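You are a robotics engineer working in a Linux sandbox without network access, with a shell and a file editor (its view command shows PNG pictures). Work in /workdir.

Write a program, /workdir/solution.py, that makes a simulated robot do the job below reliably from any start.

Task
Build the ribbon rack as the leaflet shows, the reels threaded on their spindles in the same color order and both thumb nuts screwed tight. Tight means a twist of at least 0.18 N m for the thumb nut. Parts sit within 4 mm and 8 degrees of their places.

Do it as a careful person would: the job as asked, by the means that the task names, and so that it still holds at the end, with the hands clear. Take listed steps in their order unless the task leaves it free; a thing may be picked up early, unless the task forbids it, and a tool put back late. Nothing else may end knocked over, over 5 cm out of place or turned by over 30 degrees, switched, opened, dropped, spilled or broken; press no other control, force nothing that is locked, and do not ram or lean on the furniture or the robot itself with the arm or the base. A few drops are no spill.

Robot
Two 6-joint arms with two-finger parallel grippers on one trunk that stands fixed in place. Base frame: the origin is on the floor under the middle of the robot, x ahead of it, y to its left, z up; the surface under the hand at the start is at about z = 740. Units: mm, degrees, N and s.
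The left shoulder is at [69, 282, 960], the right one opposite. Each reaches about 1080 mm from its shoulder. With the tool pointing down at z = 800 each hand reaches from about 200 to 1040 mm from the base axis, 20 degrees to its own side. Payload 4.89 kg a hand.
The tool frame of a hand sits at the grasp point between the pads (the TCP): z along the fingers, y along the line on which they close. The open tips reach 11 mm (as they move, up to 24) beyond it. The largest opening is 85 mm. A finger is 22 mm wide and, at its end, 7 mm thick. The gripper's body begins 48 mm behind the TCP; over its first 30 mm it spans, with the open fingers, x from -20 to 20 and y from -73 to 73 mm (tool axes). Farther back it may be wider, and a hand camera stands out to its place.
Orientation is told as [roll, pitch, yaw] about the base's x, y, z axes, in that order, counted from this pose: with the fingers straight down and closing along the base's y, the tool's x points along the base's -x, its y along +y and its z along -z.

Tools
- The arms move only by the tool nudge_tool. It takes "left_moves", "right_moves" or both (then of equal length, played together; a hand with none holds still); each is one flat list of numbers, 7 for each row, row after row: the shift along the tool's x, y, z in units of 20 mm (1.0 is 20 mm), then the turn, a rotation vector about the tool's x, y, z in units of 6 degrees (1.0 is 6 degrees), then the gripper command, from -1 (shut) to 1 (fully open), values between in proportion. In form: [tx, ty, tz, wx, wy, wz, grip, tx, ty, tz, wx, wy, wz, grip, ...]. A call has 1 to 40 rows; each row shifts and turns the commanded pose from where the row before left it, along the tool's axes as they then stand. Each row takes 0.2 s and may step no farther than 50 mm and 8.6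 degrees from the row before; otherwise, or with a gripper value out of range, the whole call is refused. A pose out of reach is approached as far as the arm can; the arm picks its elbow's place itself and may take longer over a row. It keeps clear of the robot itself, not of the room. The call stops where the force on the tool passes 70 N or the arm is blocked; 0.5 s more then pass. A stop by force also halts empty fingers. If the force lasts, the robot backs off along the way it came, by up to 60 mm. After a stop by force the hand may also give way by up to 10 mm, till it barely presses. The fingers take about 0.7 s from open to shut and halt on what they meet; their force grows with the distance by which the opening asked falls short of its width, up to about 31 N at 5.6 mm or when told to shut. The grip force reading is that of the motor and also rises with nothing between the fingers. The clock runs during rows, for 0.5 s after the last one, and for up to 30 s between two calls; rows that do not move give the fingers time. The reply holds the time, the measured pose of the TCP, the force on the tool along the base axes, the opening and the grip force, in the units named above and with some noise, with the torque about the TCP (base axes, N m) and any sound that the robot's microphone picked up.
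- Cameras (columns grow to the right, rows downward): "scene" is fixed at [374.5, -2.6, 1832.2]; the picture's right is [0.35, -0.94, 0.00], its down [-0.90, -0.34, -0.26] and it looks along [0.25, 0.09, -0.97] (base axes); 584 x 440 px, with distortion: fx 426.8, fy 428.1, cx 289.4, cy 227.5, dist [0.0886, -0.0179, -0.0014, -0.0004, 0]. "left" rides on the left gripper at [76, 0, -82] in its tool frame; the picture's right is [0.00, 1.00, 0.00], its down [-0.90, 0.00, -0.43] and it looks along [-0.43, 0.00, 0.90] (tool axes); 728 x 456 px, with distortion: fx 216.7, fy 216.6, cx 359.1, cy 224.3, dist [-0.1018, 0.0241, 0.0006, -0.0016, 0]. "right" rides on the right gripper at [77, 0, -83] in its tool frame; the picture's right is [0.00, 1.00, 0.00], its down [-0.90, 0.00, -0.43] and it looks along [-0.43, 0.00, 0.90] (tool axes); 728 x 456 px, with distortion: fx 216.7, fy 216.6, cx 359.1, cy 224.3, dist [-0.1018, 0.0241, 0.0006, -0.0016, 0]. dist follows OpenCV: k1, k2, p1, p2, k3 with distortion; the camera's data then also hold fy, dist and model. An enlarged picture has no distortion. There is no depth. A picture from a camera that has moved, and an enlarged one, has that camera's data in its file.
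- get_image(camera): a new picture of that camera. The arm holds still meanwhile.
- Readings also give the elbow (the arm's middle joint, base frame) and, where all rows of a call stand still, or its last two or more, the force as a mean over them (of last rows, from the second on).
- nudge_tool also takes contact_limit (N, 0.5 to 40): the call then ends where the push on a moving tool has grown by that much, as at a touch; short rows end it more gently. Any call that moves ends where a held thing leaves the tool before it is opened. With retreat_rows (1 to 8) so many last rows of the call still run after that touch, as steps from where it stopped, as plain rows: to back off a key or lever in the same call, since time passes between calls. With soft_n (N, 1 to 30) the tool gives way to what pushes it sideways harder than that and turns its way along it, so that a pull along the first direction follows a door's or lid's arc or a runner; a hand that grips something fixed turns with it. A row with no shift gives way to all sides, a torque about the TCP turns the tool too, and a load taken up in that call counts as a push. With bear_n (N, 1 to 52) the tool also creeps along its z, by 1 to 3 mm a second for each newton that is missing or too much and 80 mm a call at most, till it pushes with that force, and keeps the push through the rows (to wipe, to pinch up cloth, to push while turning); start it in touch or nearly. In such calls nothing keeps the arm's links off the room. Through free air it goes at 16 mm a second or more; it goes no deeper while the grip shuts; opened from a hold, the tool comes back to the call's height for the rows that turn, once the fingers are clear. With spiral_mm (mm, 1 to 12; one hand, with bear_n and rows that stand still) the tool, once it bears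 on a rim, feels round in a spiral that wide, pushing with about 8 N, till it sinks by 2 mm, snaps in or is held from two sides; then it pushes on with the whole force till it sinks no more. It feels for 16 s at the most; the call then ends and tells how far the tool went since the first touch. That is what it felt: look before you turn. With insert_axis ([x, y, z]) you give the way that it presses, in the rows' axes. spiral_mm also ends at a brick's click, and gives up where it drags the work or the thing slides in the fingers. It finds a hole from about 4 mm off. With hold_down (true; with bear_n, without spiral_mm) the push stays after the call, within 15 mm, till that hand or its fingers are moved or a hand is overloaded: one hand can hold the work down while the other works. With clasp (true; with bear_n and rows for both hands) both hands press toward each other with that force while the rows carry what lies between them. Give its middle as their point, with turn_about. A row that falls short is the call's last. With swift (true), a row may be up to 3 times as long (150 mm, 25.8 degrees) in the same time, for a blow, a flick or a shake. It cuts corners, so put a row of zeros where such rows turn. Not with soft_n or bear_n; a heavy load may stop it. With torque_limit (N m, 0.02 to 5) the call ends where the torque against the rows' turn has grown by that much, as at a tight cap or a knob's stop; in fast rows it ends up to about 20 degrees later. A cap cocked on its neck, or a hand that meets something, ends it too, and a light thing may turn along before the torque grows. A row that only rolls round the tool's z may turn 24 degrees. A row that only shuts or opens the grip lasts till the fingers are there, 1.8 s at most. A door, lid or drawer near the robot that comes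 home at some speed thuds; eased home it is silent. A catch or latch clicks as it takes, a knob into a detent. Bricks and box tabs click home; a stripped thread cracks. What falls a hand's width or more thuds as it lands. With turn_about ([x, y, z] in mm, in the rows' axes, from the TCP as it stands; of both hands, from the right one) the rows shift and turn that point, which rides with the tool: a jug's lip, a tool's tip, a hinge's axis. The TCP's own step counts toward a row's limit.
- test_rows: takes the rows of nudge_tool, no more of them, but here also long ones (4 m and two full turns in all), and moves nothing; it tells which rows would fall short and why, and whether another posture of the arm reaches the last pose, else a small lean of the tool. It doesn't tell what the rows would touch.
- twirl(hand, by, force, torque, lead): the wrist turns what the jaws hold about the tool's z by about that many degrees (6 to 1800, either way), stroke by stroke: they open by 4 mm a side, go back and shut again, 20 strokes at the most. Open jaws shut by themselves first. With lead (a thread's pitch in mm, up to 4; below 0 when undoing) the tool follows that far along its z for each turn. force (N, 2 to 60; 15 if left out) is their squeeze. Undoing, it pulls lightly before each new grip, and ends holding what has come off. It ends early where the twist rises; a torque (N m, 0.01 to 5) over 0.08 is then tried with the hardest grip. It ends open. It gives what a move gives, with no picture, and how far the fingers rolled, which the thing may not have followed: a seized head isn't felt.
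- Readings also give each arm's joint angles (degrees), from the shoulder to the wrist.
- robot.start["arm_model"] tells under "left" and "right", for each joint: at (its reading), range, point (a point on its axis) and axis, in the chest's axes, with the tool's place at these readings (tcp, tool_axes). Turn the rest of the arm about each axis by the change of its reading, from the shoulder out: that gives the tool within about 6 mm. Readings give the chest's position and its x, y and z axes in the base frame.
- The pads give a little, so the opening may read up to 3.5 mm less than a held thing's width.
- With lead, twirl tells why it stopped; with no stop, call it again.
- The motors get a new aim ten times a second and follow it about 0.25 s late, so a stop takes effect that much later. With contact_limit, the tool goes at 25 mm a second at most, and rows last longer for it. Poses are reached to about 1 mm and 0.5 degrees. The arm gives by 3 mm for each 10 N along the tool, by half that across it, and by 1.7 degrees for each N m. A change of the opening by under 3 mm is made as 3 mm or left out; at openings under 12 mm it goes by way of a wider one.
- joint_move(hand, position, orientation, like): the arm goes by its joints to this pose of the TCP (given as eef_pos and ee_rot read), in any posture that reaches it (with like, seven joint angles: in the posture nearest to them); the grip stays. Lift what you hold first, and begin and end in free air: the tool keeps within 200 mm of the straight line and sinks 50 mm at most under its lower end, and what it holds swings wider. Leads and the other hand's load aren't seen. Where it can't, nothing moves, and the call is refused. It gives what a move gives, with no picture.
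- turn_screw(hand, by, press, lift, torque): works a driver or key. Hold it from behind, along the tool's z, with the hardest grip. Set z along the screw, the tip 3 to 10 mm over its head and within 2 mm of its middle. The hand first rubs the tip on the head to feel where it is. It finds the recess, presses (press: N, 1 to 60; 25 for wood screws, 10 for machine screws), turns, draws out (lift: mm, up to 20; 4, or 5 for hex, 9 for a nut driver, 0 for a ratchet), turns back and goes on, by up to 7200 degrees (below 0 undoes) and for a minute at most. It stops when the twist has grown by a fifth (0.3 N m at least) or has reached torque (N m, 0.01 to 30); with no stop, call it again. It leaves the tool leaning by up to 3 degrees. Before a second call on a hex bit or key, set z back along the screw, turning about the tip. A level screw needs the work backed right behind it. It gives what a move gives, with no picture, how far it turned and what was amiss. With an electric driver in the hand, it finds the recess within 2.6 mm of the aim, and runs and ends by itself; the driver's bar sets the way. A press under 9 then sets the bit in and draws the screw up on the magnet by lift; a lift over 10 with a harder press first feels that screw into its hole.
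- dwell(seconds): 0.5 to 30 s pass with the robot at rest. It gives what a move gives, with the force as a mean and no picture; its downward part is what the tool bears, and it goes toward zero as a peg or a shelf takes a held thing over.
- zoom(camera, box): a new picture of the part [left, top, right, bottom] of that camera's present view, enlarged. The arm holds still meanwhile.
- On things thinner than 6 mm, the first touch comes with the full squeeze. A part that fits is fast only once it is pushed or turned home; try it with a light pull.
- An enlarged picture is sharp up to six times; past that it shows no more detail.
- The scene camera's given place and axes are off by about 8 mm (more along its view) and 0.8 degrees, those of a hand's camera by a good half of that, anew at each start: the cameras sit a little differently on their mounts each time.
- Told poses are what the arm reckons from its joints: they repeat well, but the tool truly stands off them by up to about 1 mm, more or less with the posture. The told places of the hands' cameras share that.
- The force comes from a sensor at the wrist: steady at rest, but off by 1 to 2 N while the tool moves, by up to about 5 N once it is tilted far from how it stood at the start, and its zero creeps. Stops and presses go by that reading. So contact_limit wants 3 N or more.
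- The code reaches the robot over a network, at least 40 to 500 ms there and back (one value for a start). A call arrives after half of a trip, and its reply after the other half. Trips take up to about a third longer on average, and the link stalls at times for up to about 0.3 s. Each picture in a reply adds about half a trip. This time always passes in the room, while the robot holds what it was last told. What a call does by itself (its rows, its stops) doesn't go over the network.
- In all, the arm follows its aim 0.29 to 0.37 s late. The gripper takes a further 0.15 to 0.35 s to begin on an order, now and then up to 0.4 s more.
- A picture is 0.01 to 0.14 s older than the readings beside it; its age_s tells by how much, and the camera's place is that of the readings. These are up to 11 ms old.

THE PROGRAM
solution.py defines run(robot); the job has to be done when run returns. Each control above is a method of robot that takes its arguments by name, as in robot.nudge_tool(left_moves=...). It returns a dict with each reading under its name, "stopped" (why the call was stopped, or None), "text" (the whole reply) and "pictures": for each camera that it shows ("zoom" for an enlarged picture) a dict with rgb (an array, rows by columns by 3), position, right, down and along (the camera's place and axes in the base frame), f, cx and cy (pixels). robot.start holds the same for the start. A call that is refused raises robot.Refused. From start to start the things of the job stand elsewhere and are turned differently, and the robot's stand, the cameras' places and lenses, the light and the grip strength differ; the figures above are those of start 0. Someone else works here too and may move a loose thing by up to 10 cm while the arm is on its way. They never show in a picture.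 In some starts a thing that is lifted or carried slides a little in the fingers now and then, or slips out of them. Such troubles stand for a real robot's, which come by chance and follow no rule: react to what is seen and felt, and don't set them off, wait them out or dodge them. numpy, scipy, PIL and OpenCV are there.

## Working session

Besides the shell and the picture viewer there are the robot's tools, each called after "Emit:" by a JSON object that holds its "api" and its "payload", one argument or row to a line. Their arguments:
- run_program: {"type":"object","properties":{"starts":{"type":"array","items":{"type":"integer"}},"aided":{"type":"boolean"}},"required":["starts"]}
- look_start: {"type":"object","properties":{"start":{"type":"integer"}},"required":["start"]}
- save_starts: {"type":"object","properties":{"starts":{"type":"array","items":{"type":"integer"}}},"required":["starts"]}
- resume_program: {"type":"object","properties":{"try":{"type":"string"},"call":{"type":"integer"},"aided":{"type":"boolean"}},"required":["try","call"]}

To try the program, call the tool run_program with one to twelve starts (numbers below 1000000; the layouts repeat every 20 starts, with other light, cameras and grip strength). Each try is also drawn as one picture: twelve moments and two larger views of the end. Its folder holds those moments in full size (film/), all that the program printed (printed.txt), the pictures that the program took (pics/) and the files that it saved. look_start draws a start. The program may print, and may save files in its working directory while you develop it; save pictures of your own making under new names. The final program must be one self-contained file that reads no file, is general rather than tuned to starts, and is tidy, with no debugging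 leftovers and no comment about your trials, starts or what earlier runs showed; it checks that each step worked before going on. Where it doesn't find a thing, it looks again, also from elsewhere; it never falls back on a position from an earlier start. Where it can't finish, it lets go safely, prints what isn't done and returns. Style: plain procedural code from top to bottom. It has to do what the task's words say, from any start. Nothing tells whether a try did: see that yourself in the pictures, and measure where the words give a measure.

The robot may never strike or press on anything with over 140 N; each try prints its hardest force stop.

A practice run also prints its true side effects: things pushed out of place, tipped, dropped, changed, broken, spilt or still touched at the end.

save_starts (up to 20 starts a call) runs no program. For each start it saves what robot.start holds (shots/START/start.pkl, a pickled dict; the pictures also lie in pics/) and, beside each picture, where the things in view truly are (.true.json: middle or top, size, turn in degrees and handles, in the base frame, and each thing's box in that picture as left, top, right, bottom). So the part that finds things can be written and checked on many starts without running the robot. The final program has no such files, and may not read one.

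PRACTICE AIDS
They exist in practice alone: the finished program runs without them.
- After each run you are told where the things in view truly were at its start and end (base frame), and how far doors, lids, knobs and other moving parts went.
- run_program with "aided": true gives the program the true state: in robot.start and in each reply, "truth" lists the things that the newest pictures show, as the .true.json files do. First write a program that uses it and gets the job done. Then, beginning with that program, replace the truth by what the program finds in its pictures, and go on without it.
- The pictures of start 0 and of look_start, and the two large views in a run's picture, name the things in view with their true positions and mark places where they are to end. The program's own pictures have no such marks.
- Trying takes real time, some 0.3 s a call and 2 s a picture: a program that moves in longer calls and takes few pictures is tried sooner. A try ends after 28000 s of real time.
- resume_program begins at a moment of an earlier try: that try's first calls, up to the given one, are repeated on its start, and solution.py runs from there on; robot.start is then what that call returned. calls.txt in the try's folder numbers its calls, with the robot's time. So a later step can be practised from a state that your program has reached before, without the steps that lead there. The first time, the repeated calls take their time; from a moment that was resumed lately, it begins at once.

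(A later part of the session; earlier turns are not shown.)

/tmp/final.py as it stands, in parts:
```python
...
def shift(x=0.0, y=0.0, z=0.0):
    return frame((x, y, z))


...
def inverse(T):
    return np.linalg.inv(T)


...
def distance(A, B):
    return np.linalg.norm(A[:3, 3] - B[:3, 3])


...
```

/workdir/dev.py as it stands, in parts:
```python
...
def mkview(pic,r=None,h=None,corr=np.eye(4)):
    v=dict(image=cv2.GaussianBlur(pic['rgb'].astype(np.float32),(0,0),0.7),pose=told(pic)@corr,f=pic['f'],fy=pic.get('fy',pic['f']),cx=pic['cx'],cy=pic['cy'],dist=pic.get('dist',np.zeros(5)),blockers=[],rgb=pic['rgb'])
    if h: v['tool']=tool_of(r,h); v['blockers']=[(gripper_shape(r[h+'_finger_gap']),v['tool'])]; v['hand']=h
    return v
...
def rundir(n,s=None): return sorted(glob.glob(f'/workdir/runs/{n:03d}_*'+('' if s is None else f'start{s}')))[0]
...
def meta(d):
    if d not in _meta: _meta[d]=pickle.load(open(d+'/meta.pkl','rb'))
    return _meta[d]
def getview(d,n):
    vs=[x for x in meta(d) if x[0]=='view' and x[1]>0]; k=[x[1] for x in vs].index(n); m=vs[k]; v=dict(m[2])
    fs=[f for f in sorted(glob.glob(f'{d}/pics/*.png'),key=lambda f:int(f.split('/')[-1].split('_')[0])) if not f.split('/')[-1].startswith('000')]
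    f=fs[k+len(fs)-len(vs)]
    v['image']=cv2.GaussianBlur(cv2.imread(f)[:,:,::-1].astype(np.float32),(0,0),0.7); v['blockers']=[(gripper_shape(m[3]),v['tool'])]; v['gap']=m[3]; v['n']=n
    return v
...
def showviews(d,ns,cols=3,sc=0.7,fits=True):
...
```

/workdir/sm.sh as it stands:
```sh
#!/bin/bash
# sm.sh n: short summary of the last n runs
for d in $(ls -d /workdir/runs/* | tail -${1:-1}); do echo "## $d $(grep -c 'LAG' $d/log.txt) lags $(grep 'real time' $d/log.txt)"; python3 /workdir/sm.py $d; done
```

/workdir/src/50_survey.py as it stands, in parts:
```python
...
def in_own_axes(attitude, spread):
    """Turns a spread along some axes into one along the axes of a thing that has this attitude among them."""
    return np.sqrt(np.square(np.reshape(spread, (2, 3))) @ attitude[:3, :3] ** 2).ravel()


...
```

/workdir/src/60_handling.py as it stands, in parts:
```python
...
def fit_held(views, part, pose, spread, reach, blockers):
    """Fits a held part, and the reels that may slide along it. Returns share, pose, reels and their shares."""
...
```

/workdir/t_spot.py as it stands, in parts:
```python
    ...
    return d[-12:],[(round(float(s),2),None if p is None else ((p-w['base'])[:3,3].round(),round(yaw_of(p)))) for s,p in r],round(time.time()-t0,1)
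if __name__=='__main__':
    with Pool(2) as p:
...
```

Emit:
{"api": "run_program", "payload": {
  "starts": [307,311,319,342,339,101,104,106,109,112,115,117],
  "aided": true
}}

```text
start 307: the program ran to its end; ended at 1462 s after 518 calls; force stops 0; side effects: none; picture: runs/048_start307/film.png
truly, at the start (base frame, mm): rack base middle [735.0, -50.0, 759.0], turned -90.0 degrees; slotted side middle [775.0, 105.0, 793.0], turned -90.0 degrees; keeper strip middle [567.0, 347.0, 756.0], turned 161.0 degrees; slotted side middle [775.0, 165.0, 793.0], turned -90.0 degrees; keeper strip middle [647.0, 228.0, 756.0], turned 170.0 degrees; spindle middle [765.0, 286.0, 765.0], turned 90.0 degrees; ribbon reel middle [844.0, -325.0, 759.0], turned -81.0 degrees; ribbon reel middle [565.0, -235.0, 759.0], turned 123.0 degrees; ribbon reel middle [654.0, -381.0, 759.0], turned -90.0 degrees; ribbon reel middle [800.0, -230.0, 759.0], turned -90.0 degrees; spindle middle [765.0, 336.0, 765.0], turned 90.0 degrees; ribbon reel middle [565.0, -372.0, 759.0], turned -136.0 degrees; ribbon reel middle [787.0, -440.0, 759.0], turned -24.0 degrees; ribbon reel middle [700.0, -230.0, 759.0], turned -90.0 degrees; ribbon reel middle [730.0, -334.0, 759.0], turned -95.0 degrees; guide hoop middle [585.0, 135.0, 774.0], turned -90.0 degrees
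truly, at the end (base frame, mm): rack base middle [735.0, -50.0, 759.0], turned -90.0 degrees; slotted side middle [749.0, -119.0, 797.0], turned -90.0 degrees; keeper strip middle [748.0, 19.0, 825.0], turned 90.0 degrees; slotted side middle [749.0, 19.0, 797.0], turned -90.0 degrees; keeper strip middle [749.0, -119.0, 825.0], turned 90.0 degrees; spindle middle [784.0, -52.0, 805.0], turned 180.0 degrees; ribbon reel middle [712.0, -4.0, 803.0], turned 180.0 degrees; ribbon reel middle [712.0, -26.0, 803.0], turned 0.0 degrees; ribbon reel middle [712.0, -76.0, 803.0], turned 0.0 degrees; ribbon reel middle [712.0, -98.0, 803.0], turned 0.0 degrees; spindle middle [712.0, -51.0, 805.0], turned 180.0 degrees; ribbon reel middle [784.0, -4.0, 803.0], turned 180.0 degrees; ribbon reel middle [785.0, -27.0, 803.0], turned 180.0 degrees; ribbon reel middle [784.0, -77.0, 803.0], turned 0.0 degrees; ribbon reel middle [784.0, -99.0, 803.0], turned 0.0 degrees; guide hoop middle [663.0, -50.0, 778.0], turned -90.0 degrees
The ribbon rack is built.

start 311: the program ran to its end; ended at 1468 s after 549 calls; force stops 0; side effects: none; picture: runs/048_start311/film.png
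truly, at the start (base frame, mm): rack base middle [735.0, 0.0, 759.0], turned -90.0 degrees; slotted side middle [775.0, 155.0, 793.0], turned -90.0 degrees; keeper strip middle [575.0, 345.0, 756.0], turned 0.0 degrees; slotted side middle [775.0, 215.0, 793.0], turned -90.0 degrees; keeper strip middle [630.0, 345.0, 756.0], turned 0.0 degrees; spindle middle [765.0, 336.0, 765.0], turned 90.0 degrees; ribbon reel middle [896.0, -260.0, 751.0], turned -59.0 degrees; ribbon reel middle [553.0, -192.0, 759.0], turned 167.0 degrees; ribbon reel middle [597.0, -369.0, 759.0], turned 15.0 degrees; ribbon reel middle [786.0, -264.0, 759.0], turned -162.0 degrees; spindle middle [765.0, 386.0, 765.0], turned 90.0 degrees; ribbon reel middle [590.0, -65.0, 759.0], turned -156.0 degrees; ribbon reel middle [664.0, -283.0, 759.0], turned 30.0 degrees; ribbon reel middle [723.0, -165.0, 759.0], turned -5.0 degrees; ribbon reel middle [698.0, -395.0, 759.0], turned -34.0 degrees; guide hoop middle [585.0, 185.0, 774.0], turned -90.0 degrees
truly, at the end (base frame, mm): rack base middle [735.0, 1.0, 759.0], turned -90.0 degrees; slotted side middle [749.0, 70.0, 797.0], turned -89.0 degrees; keeper strip middle [749.0, 70.0, 825.0], turned -90.0 degrees; slotted side middle [749.0, -68.0, 797.0], turned -89.0 degrees; keeper strip middle [749.0, -68.0, 825.0], turned -90.0 degrees; spindle middle [785.0, -1.0, 805.0], turned -180.0 degrees; ribbon reel middle [713.0, 47.0, 803.0], turned 180.0 degrees; ribbon reel middle [713.0, 25.0, 803.0], turned 0.0 degrees; ribbon reel middle [713.0, -25.0, 803.0], turned -180.0 degrees; ribbon reel middle [713.0, -47.0, 803.0], turned 0.0 degrees; spindle middle [713.0, 0.0, 805.0], turned -180.0 degrees; ribbon reel middle [784.0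, 46.0, 803.0], turned -180.0 degrees; ribbon reel middle [785.0, 24.0, 803.0], turned 0.0 degrees; ribbon reel middle [785.0, -26.0, 803.0], turned 0.0 degrees; ribbon reel middle [785.0, -48.0, 803.0], turned 0.0 degrees; guide hoop middle [663.0, 1.0, 778.0], turned -90.0 degrees
The ribbon rack is built.

start 319: the program ran to its end; ended at 1627 s after 630 calls; force stops 0; side effects: none; picture: runs/048_start319/film.png
truly, at the start (base frame, mm): rack base middle [585.0, -50.0, 759.0], turned -90.0 degrees; slotted side middle [625.0, 105.0, 793.0], turned -90.0 degrees; keeper strip middle [479.0, 389.0, 752.0], turned -9.0 degrees; slotted side middle [625.0, 165.0, 793.0], turned -90.0 degrees; keeper strip middle [511.0, 201.0, 756.0], turned 162.0 degrees; spindle middle [615.0, 286.0, 765.0], turned 90.0 degrees; ribbon reel middle [850.0, -272.0, 751.0], turned 35.0 degrees; ribbon reel middle [456.0, -254.0, 759.0], turned 120.0 degrees; ribbon reel middle [542.0, -448.0, 759.0], turned 127.0 degrees; ribbon reel middle [646.0, -218.0, 759.0], turned 12.0 degrees; spindle middle [615.0, 336.0, 765.0], turned 90.0 degrees; ribbon reel middle [395.0, -360.0, 759.0], turned 57.0 degrees; ribbon reel middle [653.0, -446.0, 759.0], turned 155.0 degrees; ribbon reel middle [408.0, -114.0, 759.0], turned -137.0 degrees; ribbon reel middle [575.0, -324.0, 759.0], turned -20.0 degrees; guide hoop middle [435.0, 135.0, 774.0], turned -90.0 degrees
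truly, at the end (base frame, mm): rack base middle [585.0, -50.0, 759.0], turned -90.0 degrees; slotted side middle [599.0, -119.0, 797.0], turned -90.0 degrees; keeper strip middle [598.0, 19.0, 825.0], turned -89.0 degrees; slotted side middle [598.0, 19.0, 797.0], turned -89.0 degrees; keeper strip middle [598.0, -119.0, 825.0], turned -90.0 degrees; spindle middle [634.0, -49.0, 805.0], turned -180.0 degrees; ribbon reel middle [563.0, -2.0, 803.0], turned 0.0 degrees; ribbon reel middle [563.0, -24.0, 803.0], turned 0.0 degrees; ribbon reel middle [563.0, -74.0, 803.0], turned -180.0 degrees; ribbon reel middle [563.0, -96.0, 803.0], turned -180.0 degrees; spindle middle [563.0, -49.0, 805.0], turned -180.0 degrees; ribbon reel middle [633.0, -2.0, 803.0], turned 0.0 degrees; ribbon reel middle [634.0, -24.0, 803.0], turned 0.0 degrees; ribbon reel middle [634.0, -74.0, 803.0], turned 0.0 degrees; ribbon reel middle [634.0, -96.0, 803.0], turned 0.0 degrees; guide hoop middle [513.0, -49.0, 778.0], turned -90.0 degrees
The ribbon rack is built.

start 342: the program ran to its end; ended at 1609 s after 584 calls; force stops 0; side effects: none; picture: runs/048_start342/film.png
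truly, at the start (base frame, mm): rack base middle [735.0, -50.0, 759.0], turned -90.0 degrees; slotted side middle [775.0, 105.0, 793.0], turned -90.0 degrees; keeper strip middle [637.0, 147.0, 756.0], turned 2.0 degrees; slotted side middle [775.0, 165.0, 793.0], turned -90.0 degrees; keeper strip middle [628.0, 351.0, 756.0], turned -153.0 degrees; spindle middle [765.0, 286.0, 765.0], turned 90.0 degrees; ribbon reel middle [864.0, -315.0, 759.0], turned -178.0 degrees; ribbon reel middle [586.0, -187.0, 759.0], turned -32.0 degrees; ribbon reel middle [628.0, -286.0, 759.0], turned 52.0 degrees; ribbon reel middle [800.0, -230.0, 759.0], turned -90.0 degrees; spindle middle [765.0, 336.0, 765.0], turned 90.0 degrees; ribbon reel middle [571.0, -395.0, 759.0], turned 42.0 degrees; ribbon reel middle [781.0, -377.0, 759.0], turned -46.0 degrees; ribbon reel middle [715.0, -204.0, 759.0], turned -80.0 degrees; ribbon reel middle [735.0, -492.0, 757.0], turned 12.0 degrees; guide hoop middle [585.0, 135.0, 774.0], turned -90.0 degrees
truly, at the end (base frame, mm): rack base middle [735.0, -50.0, 759.0], turned -90.0 degrees; slotted side middle [749.0, -119.0, 797.0], turned -90.0 degrees; keeper strip middle [749.0, -119.0, 825.0], turned -90.0 degrees; slotted side middle [749.0, 19.0, 797.0], turned -90.0 degrees; keeper strip middle [748.0, 19.0, 825.0], turned -90.0 degrees; spindle middle [713.0, -49.0, 805.0], turned 180.0 degrees; ribbon reel middle [713.0, -1.0, 803.0], turned 0.0 degrees; ribbon reel middle [713.0, -23.0, 803.0], turned 180.0 degrees; ribbon reel middle [712.0, -74.0, 803.0], turned 180.0 degrees; ribbon reel middle [712.0, -96.0, 803.0], turned 0.0 degrees; spindle middle [785.0, -48.0, 805.0], turned 180.0 degrees; ribbon reel middle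 [786.0, -1.0, 803.0], turned 0.0 degrees; ribbon reel middle [786.0, -23.0, 803.0], turned 180.0 degrees; ribbon reel middle [785.0, -73.0, 803.0], turned 0.0 degrees; ribbon reel middle [785.0, -95.0, 803.0], turned 0.0 degrees; guide hoop middle [662.0, -50.0, 778.0], turned -90.0 degrees
The ribbon rack is built.

start 339: the program ran to its end; ended at 1685 s after 602 calls; force stops 0; side effects: none; picture: runs/048_start339/film.png
truly, at the start (base frame, mm): rack base middle [585.0, -50.0, 759.0], turned -90.0 degrees; slotted side middle [625.0, 105.0, 793.0], turned -90.0 degrees; keeper strip middle [479.0, 389.0, 752.0], turned -9.0 degrees; slotted side middle [625.0, 165.0, 793.0], turned -90.0 degrees; keeper strip middle [511.0, 201.0, 756.0], turned 162.0 degrees; spindle middle [615.0, 286.0, 765.0], turned 90.0 degrees; ribbon reel middle [850.0, -272.0, 751.0], turned 35.0 degrees; ribbon reel middle [456.0, -254.0, 759.0], turned 120.0 degrees; ribbon reel middle [542.0, -448.0, 759.0], turned 127.0 degrees; ribbon reel middle [646.0, -218.0, 759.0], turned 12.0 degrees; spindle middle [615.0, 336.0, 765.0], turned 90.0 degrees; ribbon reel middle [395.0, -360.0, 759.0], turned 57.0 degrees; ribbon reel middle [653.0, -446.0, 759.0], turned 155.0 degrees; ribbon reel middle [408.0, -114.0, 759.0], turned -137.0 degrees; ribbon reel middle [575.0, -324.0, 759.0], turned -20.0 degrees; guide hoop middle [435.0, 135.0, 774.0], turned -90.0 degrees
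truly, at the end (base frame, mm): rack base middle [585.0, -50.0, 759.0], turned -90.0 degrees; slotted side middle [598.0, -119.0, 797.0], turned -90.0 degrees; keeper strip middle [597.0, 19.0, 825.0], turned -89.0 degrees; slotted side middle [598.0, 19.0, 797.0], turned -90.0 degrees; keeper strip middle [598.0, -119.0, 825.0], turned 91.0 degrees; spindle middle [633.0, -49.0, 805.0], turned -180.0 degrees; ribbon reel middle [562.0, -3.0, 803.0], turned 0.0 degrees; ribbon reel middle [561.0, -25.0, 803.0], turned 0.0 degrees; ribbon reel middle [561.0, -75.0, 803.0], turned -180.0 degrees; ribbon reel middle [561.0, -97.0, 803.0], turned -180.0 degrees; spindle middle [562.0, -50.0, 805.0], turned 180.0 degrees; ribbon reel middle [633.0, -2.0, 803.0], turned 0.0 degrees; ribbon reel middle [633.0, -24.0, 803.0], turned -180.0 degrees; ribbon reel middle [634.0, -74.0, 803.0], turned 0.0 degrees; ribbon reel middle [634.0, -97.0, 803.0], turned 0.0 degrees; guide hoop middle [512.0, -51.0, 778.0], turned -90.0 degrees
The ribbon rack is built.

start 101: the program ran to its end; ended at 1508 s after 543 calls; force stops 0; side effects: none; picture: runs/048_start101/film.png
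truly, at the start (base frame, mm): rack base middle [676.0, -46.0, 759.0], turned -91.0 degrees; slotted side middle [719.0, 108.0, 793.0], turned -91.0 degrees; keeper strip middle [492.0, 168.0, 756.0], turned 165.0 degrees; slotted side middle [720.0, 168.0, 793.0], turned -91.0 degrees; keeper strip middle [671.0, 229.0, 756.0], turned -66.0 degrees; spindle middle [712.0, 289.0, 765.0], turned 89.0 degrees; ribbon reel middle [736.0, -317.0, 759.0], turned -91.0 degrees; ribbon reel middle [485.0, -176.0, 759.0], turned 111.0 degrees; ribbon reel middle [511.0, -403.0, 759.0], turned 57.0 degrees; ribbon reel middle [738.0, -227.0, 759.0], turned -91.0 degrees; spindle middle [713.0, 339.0, 765.0], turned 89.0 degrees; ribbon reel middle [512.0, -309.0, 759.0], turned -173.0 degrees; ribbon reel middle [785.0, -407.0, 759.0], turned 123.0 degrees; ribbon reel middle [625.0, -197.0, 759.0], turned 108.0 degrees; ribbon reel middle [608.0, -323.0, 759.0], turned -35.0 degrees; guide hoop middle [530.0, 142.0, 774.0], turned -91.0 degrees
truly, at the end (base frame, mm): rack base middle [677.0, -46.0, 759.0], turned -91.0 degrees; slotted side middle [690.0, -115.0, 797.0], turned -91.0 degrees; keeper strip middle [690.0, -115.0, 825.0], turned 89.0 degrees; slotted side middle [692.0, 23.0, 797.0], turned -91.0 degrees; keeper strip middle [692.0, 23.0, 825.0], turned -90.0 degrees; spindle middle [727.0, -47.0, 805.0], turned -1.0 degrees; ribbon reel middle [656.0, 1.0, 803.0], turned 178.0 degrees; ribbon reel middle [655.0, -21.0, 803.0], turned -1.0 degrees; ribbon reel middle [655.0, -71.0, 803.0], turned 179.0 degrees; ribbon reel middle [654.0, -94.0, 803.0], turned -1.0 degrees; spindle middle [655.0, -46.0, 805.0], turned -1.0 degrees; ribbon reel middle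 [727.0, 0.0, 803.0], turned 179.0 degrees; ribbon reel middle [727.0, -22.0, 803.0], turned -1.0 degrees; ribbon reel middle [726.0, -72.0, 803.0], turned 179.0 degrees; ribbon reel middle [726.0, -94.0, 803.0], turned -1.0 degrees; guide hoop middle [605.0, -44.0, 778.0], turned -92.0 degrees
The ribbon rack is built.

start 104: the program ran to its end; ended at 1715 s after 591 calls; force stops 0; side effects: none; picture: runs/048_start104/film.png
truly, at the start (base frame, mm): rack base middle [585.0, -100.0, 759.0], turned -90.0 degrees; slotted side middle [625.0, 55.0, 793.0], turned -90.0 degrees; keeper strip middle [419.0, 290.0, 756.0], turned -13.0 degrees; slotted side middle [625.0, 115.0, 793.0], turned -90.0 degrees; keeper strip middle [492.0, 201.0, 756.0], turned 171.0 degrees; spindle middle [615.0, 236.0, 765.0], turned 90.0 degrees; ribbon reel middle [728.0, -371.0, 757.0], turned 143.0 degrees; ribbon reel middle [428.0, -143.0, 759.0], turned 110.0 degrees; ribbon reel middle [421.0, -455.0, 759.0], turned 160.0 degrees; ribbon reel middle [640.0, -310.0, 759.0], turned 1.0 degrees; spindle middle [615.0, 286.0, 765.0], turned 90.0 degrees; ribbon reel middle [551.0, -509.0, 759.0], turned -179.0 degrees; ribbon reel middle [660.0, -523.0, 759.0], turned -8.0 degrees; ribbon reel middle [550.0, -280.0, 759.0], turned -90.0 degrees; ribbon reel middle [556.0, -412.0, 759.0], turned -141.0 degrees; guide hoop middle [435.0, 85.0, 774.0], turned -90.0 degrees
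truly, at the end (base frame, mm): rack base middle [585.0, -99.0, 759.0], turned -89.0 degrees; slotted side middle [598.0, -168.0, 797.0], turned -89.0 degrees; keeper strip middle [598.0, -168.0, 825.0], turned -89.0 degrees; slotted side middle [598.0, -30.0, 797.0], turned -89.0 degrees; keeper strip middle [597.0, -31.0, 825.0], turned -89.0 degrees; spindle middle [562.0, -100.0, 805.0], turned -180.0 degrees; ribbon reel middle [561.0, -53.0, 803.0], turned 1.0 degrees; ribbon reel middle [562.0, -75.0, 803.0], turned 1.0 degrees; ribbon reel middle [562.0, -125.0, 803.0], turned 0.0 degrees; ribbon reel middle [562.0, -147.0, 803.0], turned 0.0 degrees; spindle middle [634.0, -99.0, 805.0], turned -179.0 degrees; ribbon reel middle [634.0, -52.0, 803.0], turned -179.0 degrees; ribbon reel middle [633.0, -74.0, 803.0], turned 1.0 degrees; ribbon reel middle [634.0, -124.0, 803.0], turned 1.0 degrees; ribbon reel middle [634.0, -147.0, 803.0], turned 1.0 degrees; guide hoop middle [512.0, -100.0, 778.0], turned -89.0 degrees
The ribbon rack is built.

start 106: the program ran to its end; ended at 1437 s after 555 calls; force stops 0; side effects: none; picture: runs/048_start106/film.png
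truly, at the start (base frame, mm): rack base middle [635.0, 0.0, 759.0], turned -90.0 degrees; slotted side middle [675.0, 155.0, 793.0], turned -90.0 degrees; keeper strip middle [669.0, 429.0, 756.0], turned -80.0 degrees; slotted side middle [675.0, 215.0, 793.0], turned -90.0 degrees; keeper strip middle [438.0, 238.0, 756.0], turned -167.0 degrees; spindle middle [665.0, 336.0, 765.0], turned 90.0 degrees; ribbon reel middle [752.0, -279.0, 759.0], turned 60.0 degrees; ribbon reel middle [425.0, -112.0, 757.0], turned 55.0 degrees; ribbon reel middle [519.0, -380.0, 759.0], turned 159.0 degrees; ribbon reel middle [732.0, -195.0, 759.0], turned -90.0 degrees; spindle middle [665.0, 386.0, 765.0], turned 90.0 degrees; ribbon reel middle [607.0, -350.0, 759.0], turned -71.0 degrees; ribbon reel middle [485.0, -202.0, 759.0], turned 72.0 degrees; ribbon reel middle [583.0, -158.0, 759.0], turned 14.0 degrees; ribbon reel middle [605.0, -258.0, 759.0], turned -75.0 degrees; guide hoop middle [485.0, 185.0, 774.0], turned -90.0 degrees
truly, at the end (base frame, mm): rack base middle [636.0, 0.0, 759.0], turned -89.0 degrees; slotted side middle [649.0, 69.0, 797.0], turned -89.0 degrees; keeper strip middle [650.0, -69.0, 825.0], turned -89.0 degrees; slotted side middle [650.0, -69.0, 797.0], turned -89.0 degrees; keeper strip middle [648.0, 69.0, 825.0], turned -88.0 degrees; spindle middle [686.0, 3.0, 805.0], turned -179.0 degrees; ribbon reel middle [614.0, 49.0, 803.0], turned 1.0 degrees; ribbon reel middle [614.0, 27.0, 803.0], turned 1.0 degrees; ribbon reel middle [615.0, -23.0, 803.0], turned -179.0 degrees; ribbon reel middle [615.0, -45.0, 803.0], turned 1.0 degrees; spindle middle [614.0, 2.0, 805.0], turned -179.0 degrees; ribbon reel middle [685.0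, 50.0, 803.0], turned -179.0 degrees; ribbon reel middle [685.0, 28.0, 803.0], turned 1.0 degrees; ribbon reel middle [686.0, -22.0, 803.0], turned 1.0 degrees; ribbon reel middle [687.0, -44.0, 803.0], turned 1.0 degrees; guide hoop middle [564.0, -1.0, 778.0], turned -89.0 degrees
The ribbon rack is built.

start 109: the program ran to its end; ended at 1436 s after 536 calls; force stops 0; side effects: none; picture: runs/048_start109/film.png
truly, at the start (base frame, mm): rack base middle [635.0, 50.0, 759.0], turned -90.0 degrees; slotted side middle [675.0, 205.0, 793.0], turned -90.0 degrees; keeper strip middle [465.0, 423.0, 756.0], turned -18.0 degrees; slotted side middle [675.0, 265.0, 793.0], turned -90.0 degrees; keeper strip middle [530.0, 395.0, 756.0], turned 0.0 degrees; spindle middle [665.0, 386.0, 765.0], turned 90.0 degrees; ribbon reel middle [725.0, -222.0, 759.0], turned 127.0 degrees; ribbon reel middle [457.0, -105.0, 759.0], turned 47.0 degrees; ribbon reel middle [617.0, -310.0, 759.0], turned -94.0 degrees; ribbon reel middle [700.0, -130.0, 759.0], turned -90.0 degrees; spindle middle [665.0, 436.0, 765.0], turned 90.0 degrees; ribbon reel middle [489.0, -323.0, 759.0], turned 122.0 degrees; ribbon reel middle [746.0, -372.0, 759.0], turned 169.0 degrees; ribbon reel middle [475.0, 43.0, 759.0], turned -112.0 degrees; ribbon reel middle [443.0, -204.0, 759.0], turned -87.0 degrees; guide hoop middle [485.0, 235.0, 774.0], turned -90.0 degrees
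truly, at the end (base frame, mm): rack base middle [636.0, 50.0, 759.0], turned -90.0 degrees; slotted side middle [650.0, -19.0, 797.0], turned -90.0 degrees; keeper strip middle [650.0, -20.0, 825.0], turned -89.0 degrees; slotted side middle [650.0, 119.0, 797.0], turned -90.0 degrees; keeper strip middle [649.0, 119.0, 825.0], turned -90.0 degrees; spindle middle [686.0, 52.0, 805.0], turned 180.0 degrees; ribbon reel middle [614.0, 97.0, 803.0], turned 0.0 degrees; ribbon reel middle [614.0, 75.0, 803.0], turned 0.0 degrees; ribbon reel middle [614.0, 25.0, 803.0], turned 0.0 degrees; ribbon reel middle [614.0, 3.0, 803.0], turned 1.0 degrees; spindle middle [614.0, 50.0, 805.0], turned 180.0 degrees; ribbon reel middle [686.0, 99.0, 803.0], turned 0.0 degrees; ribbon reel middle [686.0, 77.0, 803.0], turned 0.0 degrees; ribbon reel middle [686.0, 27.0, 803.0], turned 0.0 degrees; ribbon reel middle [686.0, 5.0, 803.0], turned 0.0 degrees; guide hoop middle [564.0, 50.0, 778.0], turned -90.0 degrees
The ribbon rack is built.

start 112: the program ran to its end; ended at 1426 s after 544 calls; force stops 0; side effects: none; picture: runs/048_start112/film.png
truly, at the start (base frame, mm): rack base middle [685.0, 50.0, 759.0], turned -90.0 degrees; slotted side middle [725.0, 205.0, 793.0], turned -90.0 degrees; keeper strip middle [479.0, 362.0, 752.0], turned 16.0 degrees; slotted side middle [725.0, 265.0, 793.0], turned -90.0 degrees; keeper strip middle [498.0, 201.0, 756.0], turned -167.0 degrees; spindle middle [715.0, 386.0, 765.0], turned 90.0 degrees; ribbon reel middle [821.0, -227.0, 758.0], turned -103.0 degrees; ribbon reel middle [492.0, -50.0, 759.0], turned -125.0 degrees; ribbon reel middle [595.0, -384.0, 758.0], turned -159.0 degrees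; ribbon reel middle [729.0, -107.0, 759.0], turned -177.0 degrees; spindle middle [715.0, 436.0, 765.0], turned 90.0 degrees; ribbon reel middle [510.0, -216.0, 759.0], turned 26.0 degrees; ribbon reel middle [749.0, -353.0, 759.0], turned -139.0 degrees; ribbon reel middle [650.0, -102.0, 759.0], turned 170.0 degrees; ribbon reel middle [661.0, -246.0, 759.0], turned 75.0 degrees; guide hoop middle [535.0, 235.0, 774.0], turned -90.0 degrees
truly, at the end (base frame, mm): rack base middle [685.0, 50.0, 759.0], turned -90.0 degrees; slotted side middle [698.0, -19.0, 797.0], turned -90.0 degrees; keeper strip middle [699.0, -19.0, 825.0], turned 91.0 degrees; slotted side middle [699.0, 119.0, 797.0], turned -90.0 degrees; keeper strip middle [698.0, 119.0, 825.0], turned -90.0 degrees; spindle middle [734.0, 49.0, 805.0], turned 180.0 degrees; ribbon reel middle [662.0, 96.0, 803.0], turned 180.0 degrees; ribbon reel middle [662.0, 73.0, 803.0], turned 180.0 degrees; ribbon reel middle [661.0, 23.0, 803.0], turned 180.0 degrees; ribbon reel middle [662.0, 1.0, 803.0], turned 0.0 degrees; spindle middle [662.0, 48.0, 805.0], turned 180.0 degrees; ribbon reel middle [734.0, 96.0, 803.0], turned 0.0 degrees; ribbon reel middle [734.0, 74.0, 803.0], turned 180.0 degrees; ribbon reel middle [733.0, 24.0, 803.0], turned 180.0 degrees; ribbon reel middle [734.0, 2.0, 803.0], turned 180.0 degrees; guide hoop middle [613.0, 50.0, 778.0], turned -90.0 degrees
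The ribbon rack is built.

start 115: the program ran to its end; ended at 1384 s after 534 calls; force stops 0; side effects: none; picture: runs/048_start115/film.png
truly, at the start (base frame, mm): rack base middle [685.0, 50.0, 759.0], turned -90.0 degrees; slotted side middle [725.0, 205.0, 793.0], turned -90.0 degrees; keeper strip middle [586.0, 252.0, 756.0], turned -21.0 degrees; slotted side middle [725.0, 265.0, 793.0], turned -90.0 degrees; keeper strip middle [518.0, 458.0, 756.0], turned 36.0 degrees; spindle middle [715.0, 386.0, 765.0], turned 90.0 degrees; ribbon reel middle [941.0, -221.0, 751.0], turned 129.0 degrees; ribbon reel middle [519.0, -117.0, 759.0], turned 50.0 degrees; ribbon reel middle [645.0, -256.0, 759.0], turned -2.0 degrees; ribbon reel middle [750.0, -95.0, 759.0], turned -76.0 degrees; spindle middle [715.0, 436.0, 765.0], turned 90.0 degrees; ribbon reel middle [550.0, -220.0, 759.0], turned -90.0 degrees; ribbon reel middle [712.0, -353.0, 759.0], turned 140.0 degrees; ribbon reel middle [474.0, 105.0, 757.0], turned -103.0 degrees; ribbon reel middle [567.0, -310.0, 759.0], turned 71.0 degrees; guide hoop middle [535.0, 235.0, 774.0], turned -90.0 degrees
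truly, at the end (base frame, mm): rack base middle [685.0, 49.0, 759.0], turned -90.0 degrees; slotted side middle [698.0, -20.0, 797.0], turned -90.0 degrees; keeper strip middle [699.0, -20.0, 825.0], turned -90.0 degrees; slotted side middle [698.0, 118.0, 797.0], turned -90.0 degrees; keeper strip middle [698.0, 119.0, 825.0], turned 90.0 degrees; spindle middle [734.0, 49.0, 805.0], turned 180.0 degrees; ribbon reel middle [662.0, 96.0, 803.0], turned 0.0 degrees; ribbon reel middle [662.0, 74.0, 803.0], turned 0.0 degrees; ribbon reel middle [662.0, 24.0, 803.0], turned 0.0 degrees; ribbon reel middle [662.0, 2.0, 803.0], turned 0.0 degrees; spindle middle [662.0, 49.0, 805.0], turned 180.0 degrees; ribbon reel middle [734.0, 96.0, 803.0], turned 180.0 degrees; ribbon reel middle [734.0, 74.0, 803.0], turned 0.0 degrees; ribbon reel middle [734.0, 24.0, 803.0], turned 0.0 degrees; ribbon reel middle [734.0, 2.0, 803.0], turned -180.0 degrees; guide hoop middle [612.0, 50.0, 778.0], turned -90.0 degrees
The ribbon rack is built.

start 117: the program ran to its end; ended at 1489 s after 551 calls; force stops 0; side effects: none; picture: runs/048_start117/film.png
truly, at the start (base frame, mm): rack base middle [685.0, 50.0, 759.0], turned -90.0 degrees; slotted side middle [725.0, 205.0, 793.0], turned -90.0 degrees; keeper strip middle [502.0, 479.0, 752.0], turned 28.0 degrees; slotted side middle [725.0, 265.0, 793.0], turned -90.0 degrees; keeper strip middle [696.0, 331.0, 756.0], turned 102.0 degrees; spindle middle [715.0, 386.0, 765.0], turned 90.0 degrees; ribbon reel middle [822.0, -220.0, 758.0], turned 34.0 degrees; ribbon reel middle [545.0, 97.0, 759.0], turned -170.0 degrees; ribbon reel middle [635.0, -346.0, 759.0], turned -180.0 degrees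; ribbon reel middle [750.0, -130.0, 759.0], turned -90.0 degrees; spindle middle [715.0, 436.0, 765.0], turned 90.0 degrees; ribbon reel middle [550.0, -220.0, 759.0], turned -90.0 degrees; ribbon reel middle [726.0, -289.0, 759.0], turned -176.0 degrees; ribbon reel middle [539.0, -307.0, 759.0], turned 155.0 degrees; ribbon reel middle [644.0, -185.0, 759.0], turned 81.0 degrees; guide hoop middle [535.0, 235.0, 774.0], turned -90.0 degrees
truly, at the end (base frame, mm): rack base middle [685.0, 49.0, 759.0], turned -90.0 degrees; slotted side middle [699.0, -19.0, 797.0], turned -90.0 degrees; keeper strip middle [697.0, 119.0, 825.0], turned -90.0 degrees; slotted side middle [698.0, 119.0, 797.0], turned -90.0 degrees; keeper strip middle [698.0, -19.0, 825.0], turned 90.0 degrees; spindle middle [663.0, 52.0, 805.0], turned -180.0 degrees; ribbon reel middle [663.0, 99.0, 803.0], turned 0.0 degrees; ribbon reel middle [663.0, 77.0, 803.0], turned 0.0 degrees; ribbon reel middle [663.0, 27.0, 803.0], turned 0.0 degrees; ribbon reel middle [663.0, 5.0, 803.0], turned 0.0 degrees; spindle middle [734.0, 51.0, 805.0], turned -179.0 degrees; ribbon reel middle [733.0, 98.0, 803.0], turned -179.0 degrees; ribbon reel middle [734.0, 76.0, 803.0], turned -179.0 degrees; ribbon reel middle [734.0, 26.0, 803.0], turned -179.0 degrees; ribbon reel middle [734.0, 4.0, 803.0], turned -179.0 degrees; guide hoop middle [613.0, 49.0, 778.0], turned -90.0 degrees
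The ribbon rack is built.
```

```bash
cd /workdir; ./sm.sh 12 | cut -c1-800; grep -h "torque asked" runs/048*/log.txt | sed 's/.*lead.: 1.0} //' | cut -c1-260 | head -5
```

```text
## /workdir/runs/048_start101 18 lags [543 1508s] real time 1778.7599833011627
0:are  | 40:side h0.12  | 68:side h17.23 sp16.8  | 98:spindle 133:held(spindle 0.58 TE0.7) 178:held(spindle 0.7 TE0.9) 187:held(spindle 0.66 TE0.9) h0.72  | 234:spindle 315:held(spindle 0.71 TE0.7) 327:held(spindle 0.64 TE1.1) h0.61  | 373:keeper 379:room-1.7 h1.29  | 403:keeper h-0.39  | 435:nut h-0.32 tw920 tw900 tw131T  | 474:nut h-0.12 tw920 tw900 tw131T  | 513:hoop h-0.67
## /workdir/runs/048_start104 11 lags [591 1714s] real time 1860.2039015293121
0:are  | 40:side h0.4  | 70:side h0.54  | 102:spindle 129:held(spindle 0.51 TE0.8) 185:held(spindle 0.47 TE0.7) 197:held(spindle 0.6 TE1.1) h-0.65  | 243:spindle 270:held(spindle 0.58 TE0.9) 323:held(spindle 0.49 TE1.8) 326:held(spindle 0.5 TE1.9) 335:held(spindle 0.61 TE2.1) 353:held(spindle 0.59 TE2.1) h0.58  | 380:keeper h0.23  | 409:keeper <<415 the keeper is no longer where it was>> 423:None(keeper@493,202,764) 427:room-2.4 <<431 the fingers met something on the way to the keeper>> 438:room-8.6 448:put_down <<448 the keeper was hemmed in>> h-0.67  | 483:nut h0.86 tw920 tw900 tw104T  | 520:nut h6.18 sp3.8 tw920 tw900 tw104T  | 559:hoop h18.13 sp18.0
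## /workdir/runs/048_start106 22 lags [555 1436s] real time 1791.9249866008759
0:are  | 40:side h0.73  | 65:side h0.51  | 94:spindle h-0.67  | 228:spindle h-0.2  | 362:keeper h-0.62  | 394:keeper h0.55  | 422:nut 426:room-1.7 <<432 the nut left hand>> 439:room-1.4 h0.05 tw920 tw900 tw107T  | 473:nut <<484 the nut right hand>> h3.16 sp4.2 tw920 tw900 tw83T  | 524:hoop 529:room-1.0 h-0.86
## /workdir/runs/048_start109 16 lags [536 1436s] real time 1741.1063778400421
0:are  | 40:side h0.42  | 65:side h0.61  | 94:spindle h-0.84  | 229:spindle 255:held(spindle 0.84 TE2.3) 280:held(spindle 0.91 TE2.8) h-0.52  | 366:keeper h1.0  | 396:keeper h-0.39  | 424:nut h-0.18 tw920 tw900 tw105T  | 463:nut h0.21 tw920 tw900 tw106T  | 502:hoop h-1.11
## /workdir/runs/048_start112 9 lags [544 1426s] real time 1724.510357618332
0:are  | 40:side h0.05  | 63:side h0.5  | 90:spindle <<159 the reel is no longer where it was>> 167:None(reel/pink@650,-102,770) h-0.2  | 237:spindle h0.26  | 381:keeper h1.17  | 409:keeper 413:room1.4 h-0.82  | 435:nut h-0.44 tw920 tw900 tw102T  | 473:nut 478:None(nut@574,217,778) h-0.28 tw920 tw900 tw106T  | 514:hoop 528:held(hoop 0.77 TE7.9) 534:held(hoop 1.0 TE7.9) 536:held(hoop 1.0 TE8.2) h-3.65
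## /workdir/runs/048_start115 22 lags [534 1384s] real time 1699.7457282543182
0:are  | 40:side 53:held(side 0.43 TE1.3) h16.6 sp16.1  | 68:side h0.67  | 93:spindle h0.16  | 223:spindle h-0.31  | 358:keeper h-0.73  | 386:keeper h-0.19  | 414:nut h4.95 sp4.2 tw920 tw900 tw103T  | 456:nut h0.22 tw920 tw900 tw103T  | 497:hoop h16.78 sp17.8
## /workdir/runs/048_start117 18 lags [551 1488s] real time 1645.3432734012604
0:are  | 40:side h0.17  | 69:side h0.09  | 96:spindle 122:held(spindle 0.58 TE0.8) 125:held(spindle 0.46 TE0.4) 178:held(spindle 0.46 TE0.6) <<195 the reel is no longer where it was>> 203:None(reel/black@644,-186,769) h-0.98  | 248:spindle 275:held(spindle 0.62 TE0.2) 328:held(spindle 0.54 TE2.1) 331:held(spindle 0.88 TE2.4) h-0.87  | 387:keeper h-0.35  | 417:keeper h-0.55  | 445:nut h0.26 tw920 tw900 tw78T  | 484:nut h1.0 tw920 tw900 tw102T  | 523:hoop h-0.88
## /workdir/runs/048_start307 9 lags [518 1462s] real time 1619.228390455246
0:are  | 40:side h-0.16  | 64:side h0.31  | 91:spindle h2.26  | 219:spindle h0.87  | 351:keeper h-0.03  | 380:keeper h-0.25  | 408:nut h0.39 tw920 tw900 tw105T  | 448:nut h0.78 tw920 tw900 tw81T  | 486:hoop h0.78
## /workdir/runs/048_start311 8 lags [549 1468s] real time 1759.2747008800507
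0:are  | 40:side h0.44  | 65:side h0.42  | 88:spindle <<186 the reel is no longer where it was>> 193:None(reel/black@699,-395,770) h0.01  | 237:spindle <<286 the reel right hand>> h-0.47  | 385:keeper h0.28  | 413:keeper h0.06  | 441:nut h0.18 tw920 tw900 tw103T  | 478:nut h0.0 tw920 tw900 tw103T  | 515:hoop h-0.95
## /workdir/runs/048_start319 16 lags [630 1627s] real time 1949.7502708435059
0:are  | 40:side h17.5 sp16.7  | 69:side h0.21  | 98:spindle h0.68  | 240:spindle h0.9  | 376:keeper (thud) <<387 the keeper left hand>> 395:sight0.47 <<395 the right keeper is not seen in its place>> 402:None(keeper@591,44,764) 406:room-2.1 426:hand_over h-0.46  | 446:keeper 451:None(keeper@598,-120,827) h0.02  | 482:nut h0.51 tw920 tw900 tw102T  | 521:nut S*7 541:None(nut@376,-193,748) <<553 the nut right hand>> 561:None(nut@440,-239,756) h0.61 tw920 tw900 tw102T  | 599:hoop h0.54
## /workdir/runs/048_start339 10 lags [602 1685s] real time 1980.4823610782623
0:are  | 40:side h0.54  | 66:side h0.49  | 93:spindle 183:held(spindle 0.6 TE1.1) h0.3  | 227:spindle 308:held(spindle 0.89 TE3.1) 317:held(spindle 0.86 TE3.0) h-0.67  | 367:keeper h-0.17  | 396:keeper h0.28  | 422:nut h-0.03 tw920 tw900 tw81T  | 460:nut S*7 480:None(nut@376,-195,747) S*7 501:None(nut@821,46,760) S 508:None(nut@818,366,768) 513:None(nut@816,365,782) S 529:put_down 529:lay_flat h0.5 tw920 tw900 tw105T  | 567:hoop h-0.3
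## /workdir/runs/048_start342 13 lags [584 1609s] real time 1732.6379222869873
0:are  | 40:side h0.36  | 66:side h0.43  | 91:spindle h0.81  | 226:spindle <<243 the reel is no longer where it was>> 251:None(reel/orange@586,-187,770) h0.8  | 373:keeper h0.62  | 409:keeper h-0.22  | 444:nut <<453 the fingers met something on the way to the nut>> h1.51 tw920 tw900 tw150T  | 495:nut 499:None(nut@519,-257,755) 513:put_down 513:lay_flat h0.76 tw920 tw900 tw275T  | 549:hoop h0.65
[689.7, -115.3, 864.0] F [0.6, 0.2, -0.5] M [-0.01, 0.08, 0.01] gap 38.8 | fingers rolled: 131.0 / strokes: 3 / stopped: the twist at the wrist rose to the torque asked for
[692.9, 22.5, 864.4] F [0.1, 0.0, -0.4] M [0.01, 0.06, 0.0] gap 38.8 | fingers rolled: 131.0 / strokes: 3 / stopped: the twist at the wrist rose to the torque asked for
[600.3, -168.7, 864.1] F [-0.2, -0.5, -0.4] M [0.07, -0.01, -0.01] gap 38.4 | fingers rolled: 104.0 / strokes: 3 / stopped: the twist at the wrist rose to the torque asked for
[597.7, -30.3, 864.7] F [0.1, 0.2, -0.8] M [-0.01, 0.02, 0.0] gap 38.4 | fingers rolled: 104.0 / strokes: 3 / stopped: the twist at the wrist rose to the torque asked for
[650.3, -69.8, 864.3] F [0.1, 0.5, -0.2] M [-0.07, 0.01, 0.05] gap 39.7 | fingers rolled: 107.0 / strokes: 3 / stopped: the twist at the wrist rose to the torque asked for
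```

```bash
cd /workdir; awk '/=== step 9/{f=1} f' runs/048_start112/log.txt | grep -v LAG | cut -c1-260 | head -50; python3 - <<'EOF'
from dev import *
d=rundir(48,112)
ns=[x[1] for x in meta(d) if x[0]=='view' and 519<x[1]<=537]
print(ns)
for x in meta(d):
    if x[0]=='fit' and x[2]=='hoop' and x[1][0]>522: print(x[1],round(x[5],2),x[4][:3,3],x[3][:3,3])
showviews(d,ns[-6:],cols=3,sc=0.7)
EOF
```

```text
[514 1360s] === step 9 fit_hoop ()
[514 1360s] landed hoop False
[518 1365s] examine left hoop@533,240,790 t0 0.83 -> ('hoop@535,234,798 t0 0.94', 0.93, 'TE', '[ 0.3 -0.7  0.9]')
[518 1365s] choose_grip 14 [  0.    -0.    16.55   0.    -0.   180.  ] room 8
[522 1375s]   call nudge_tool left {'contact_limit': 6} [535.2, 234.5, 815.0] F [-0.1, 0.0, 1.3] M [-0.01, -0.02, 0.0] gap 20.5 | 
[524 1379s] pick left hoop@535,234,798 t0 0.84 [535.39 234.32 798.42   0.14   0.16  89.81] gap 5.9 share 1.0
[528 1388s] measure_held left hoop [  -0.34   -0.57  -12.33    0.53    0.13 -179.97] 0.77 TE [ 0.3 -0.4 -7.9]
[531 1395s] find_base [685.37  49.37 770.76   0.     0.    -0.17] 0.97
[534 1401s] measure_held left hoop [  0.88   0.21 -12.26  -0.5    1.04 179.9 ] 1.0 TE [-0.4 -0.1 -7.9]
[536 1404s] measure_held left hoop [  0.24   0.32 -12.38  -0.47   1.07 179.82] 1.0 TE [ 0.5 -0.9 -8.2]
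[536 1404s] line_up left err [-0.34  0.54  0.55] [ 0.    0.18 -0.  ]
[537 1410s]   call nudge_tool left {'contact_limit': 5.0} [612.6, 50.3, 811.5] F [-0.1, 0.2, 0.4] M [-0.02, -0.02, 0.01] gap 5.6 | 
[537 1410s] lower high -3.65
[543 1421s] sight_part hoop [ 0.3  -0.63 -0.71  0.93  0.02 -0.03] 0.96 TE [ 0.1 -0.1  0.6]
[544 1426s] real time 1724.510357618332
[520, 527, 528, 531, 534, 536]
[527, 528] 0.77 [564.16  48.53 909.57] [564.53  48.91 905.66]
[527, 528] 0.77 [564.15  48.53 909.6 ] [564.53  48.91 905.66]
[534] 1.0 [612.82  48.88 829.64] [612.69  48.9  829.6 ]
[536] 1.0 [612.53  50.12 830.32] [612.37  50.13 830.28]
[541, 543] 0.96 [613.5   49.88 802.05] [612.87  49.59 802.76]
[541, 543] 0.96 [613.47  49.93 802.15] [612.87  49.59 806.81]
[541, 543] 0.96 [613.53  49.9  801.99] [612.87  49.59 802.76]
```

View /workdir/v/m.png

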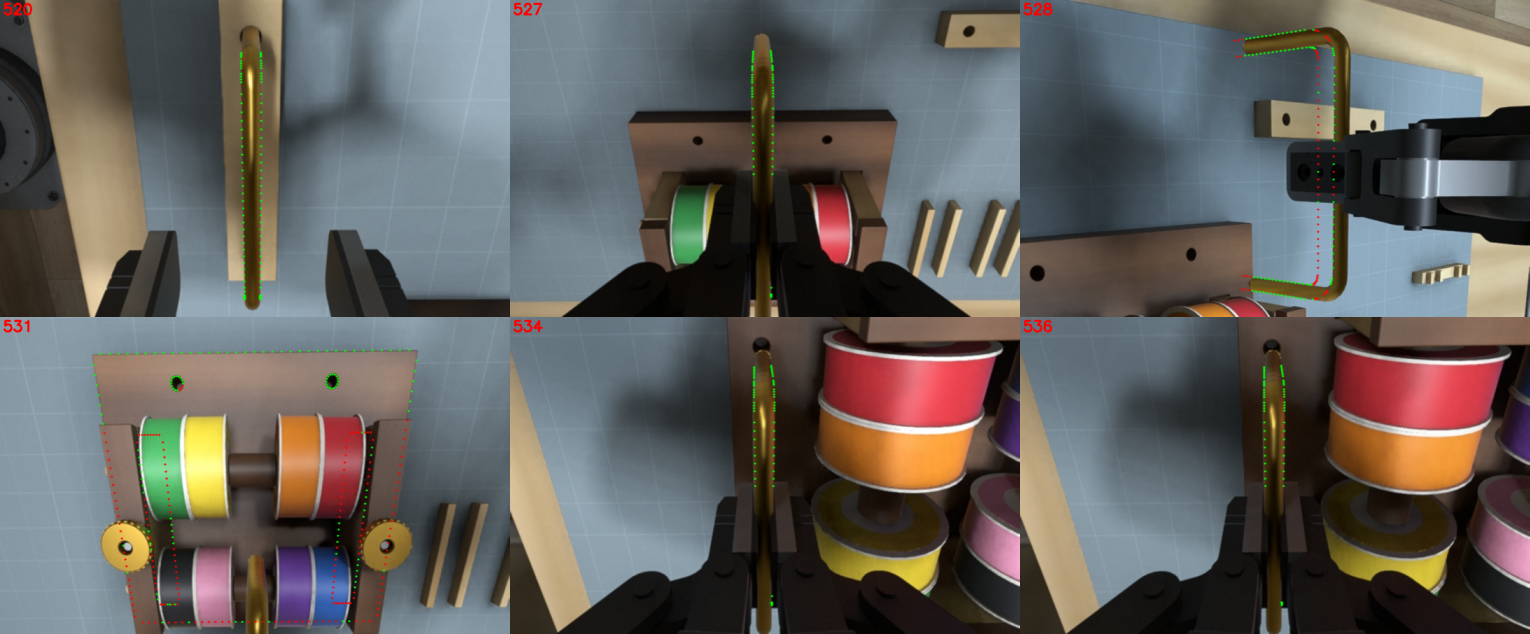

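```bash
cd /workdir; cat > t_in.py <<'EOF'
from dev import *
from multiprocessing import Pool
MID={'side':(0,0,-26.5),'spindle':(0,0,0),'reel':(0,0,-11),'keeper':(0,0,-7.75),'nut':(0,0,-7),'hoop':(0,0,-23.5)}
def job(d):
    cv2.setNumThreads(1)
    m=meta(d); groups={}; out=[]
    for x in m:
        if x[0]=='fit' and len(x)>7 and (len(x[1])==1 or x[1][1]-x[1][0]==1): groups.setdefault((tuple(x[1]),x[2]),[]).append(x)
    for (ns,kind),g in groups.items():
        best=max(x[5] for x in g)
        if best<0.86:
            views=[getview(d,n) for n in ns]; tool=views[0]['tool']; grip=inverse(tool)@g[0][3]
            part={'kind':kind,'reels':g[0][7]}
            give=(5,1,5,3 if kind=='hoop' else .7,6,1)
            r=fit_held(views,part,tool@shift(z=-9)@grip,in_own_axes(grip,give),6,views[0]['blockers'])
            b=max(g,key=lambda x:x[5])
            out.append((ns[0],kind,round(best,2),round(r[0],2),round(distance(r[1],b[4]),1)))
    return d[-12:],[o for o in out if o[3]>o[2]-0.03],len(out)
if __name__=='__main__':
    with Pool(2) as p:
        for r in p.imap(job,sorted(glob.glob('runs/04[678]*'))): print(str(r).replace('np.float64',''),flush=True)
EOF
timeout 570 python3 t_in.py
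```

```text
('046_start280', [(231, 'spindle', (0.84), (0.81), (1.4)), (375, 'spindle', (0.84), (0.86), (2.7))], 5)
('046_start281', [(449, 'keeper', (0.85), (0.94), (1.5))], 5)
('046_start282', [], 7)
('046_start285', [(83, 'side', (0.8), (0.79), (0.2)), (226, 'spindle', (0.73), (0.78), (0.1)), (232, 'spindle', (0.8), (0.79), (1.6))], 6)
('046_start287', [], 2)
('046_start290', [(216, 'spindle', (0.85), (0.83), (2.8)), (218, 'spindle', (0.84), (0.81), (0.5))], 3)
('046_start291', [], 2)
('046_start292', [], 1)
('046_start294', [(359, 'spindle', (0.86), (0.84), (1.4))], 3)
('046_start296', [], 2)
('046_start297', [], 3)
('046_start298', [], 0)
('047_start302', [(59, 'side', (0.86), (0.88), (1.4))], 9)
('047_start303', [], 3)
('047_start305', [], 2)
('047_start307', [], 0)
('047_start311', [], 4)
('047_start314', [(215, 'spindle', (0.77), (0.77), (4.1)), (217, 'spindle', (0.75), (0.73), (3.7))], 12)
('047_start316', [(208, 'spindle', (0.84), (0.83), (0.5)), (427, 'keeper', (0.86), (0.94), (1.6))], 3)
('047_start319', [], 2)
('047_start322', [(356, 'spindle', (0.83), (0.82), (0.1))], 11)
('047_start328', [], 3)
('047_start330', [(78, 'side', (0.84), (0.83), (0.2))], 7)
('047_start333', [], 7)
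('048_start101', [], 7)
('048_start104', [], 12)
('048_start106', [(218, 'spindle', (0.86), (0.85), (0.6)), (220, 'spindle', (0.85), (0.86), (0.3)), (352, 'spindle', (0.85), (0.83), (1.0))], 3)
('048_start109', [], 5)
('048_start112', [(76, 'side', (0.84), (0.97), (1.2)), (79, 'side', (0.84), (1.0), (1.3)), (527, 'hoop', (0.77), (1.0), (7.7))], 4)
('048_start115', [(58, 'side', (0.84), (0.87), (1.2)), (407, 'keeper', (0.86), (0.89), (1.7))], 6)
('048_start117', [(236, 'spindle', (0.84), (0.88), (1.5)), (238, 'spindle', (0.82), (0.88), (0.2))], 11)
('048_start307', [], 0)
('048_start311', [], 6)
('048_start319', [], 1)
('048_start339', [], 2)
('048_start342', [], 1)
```

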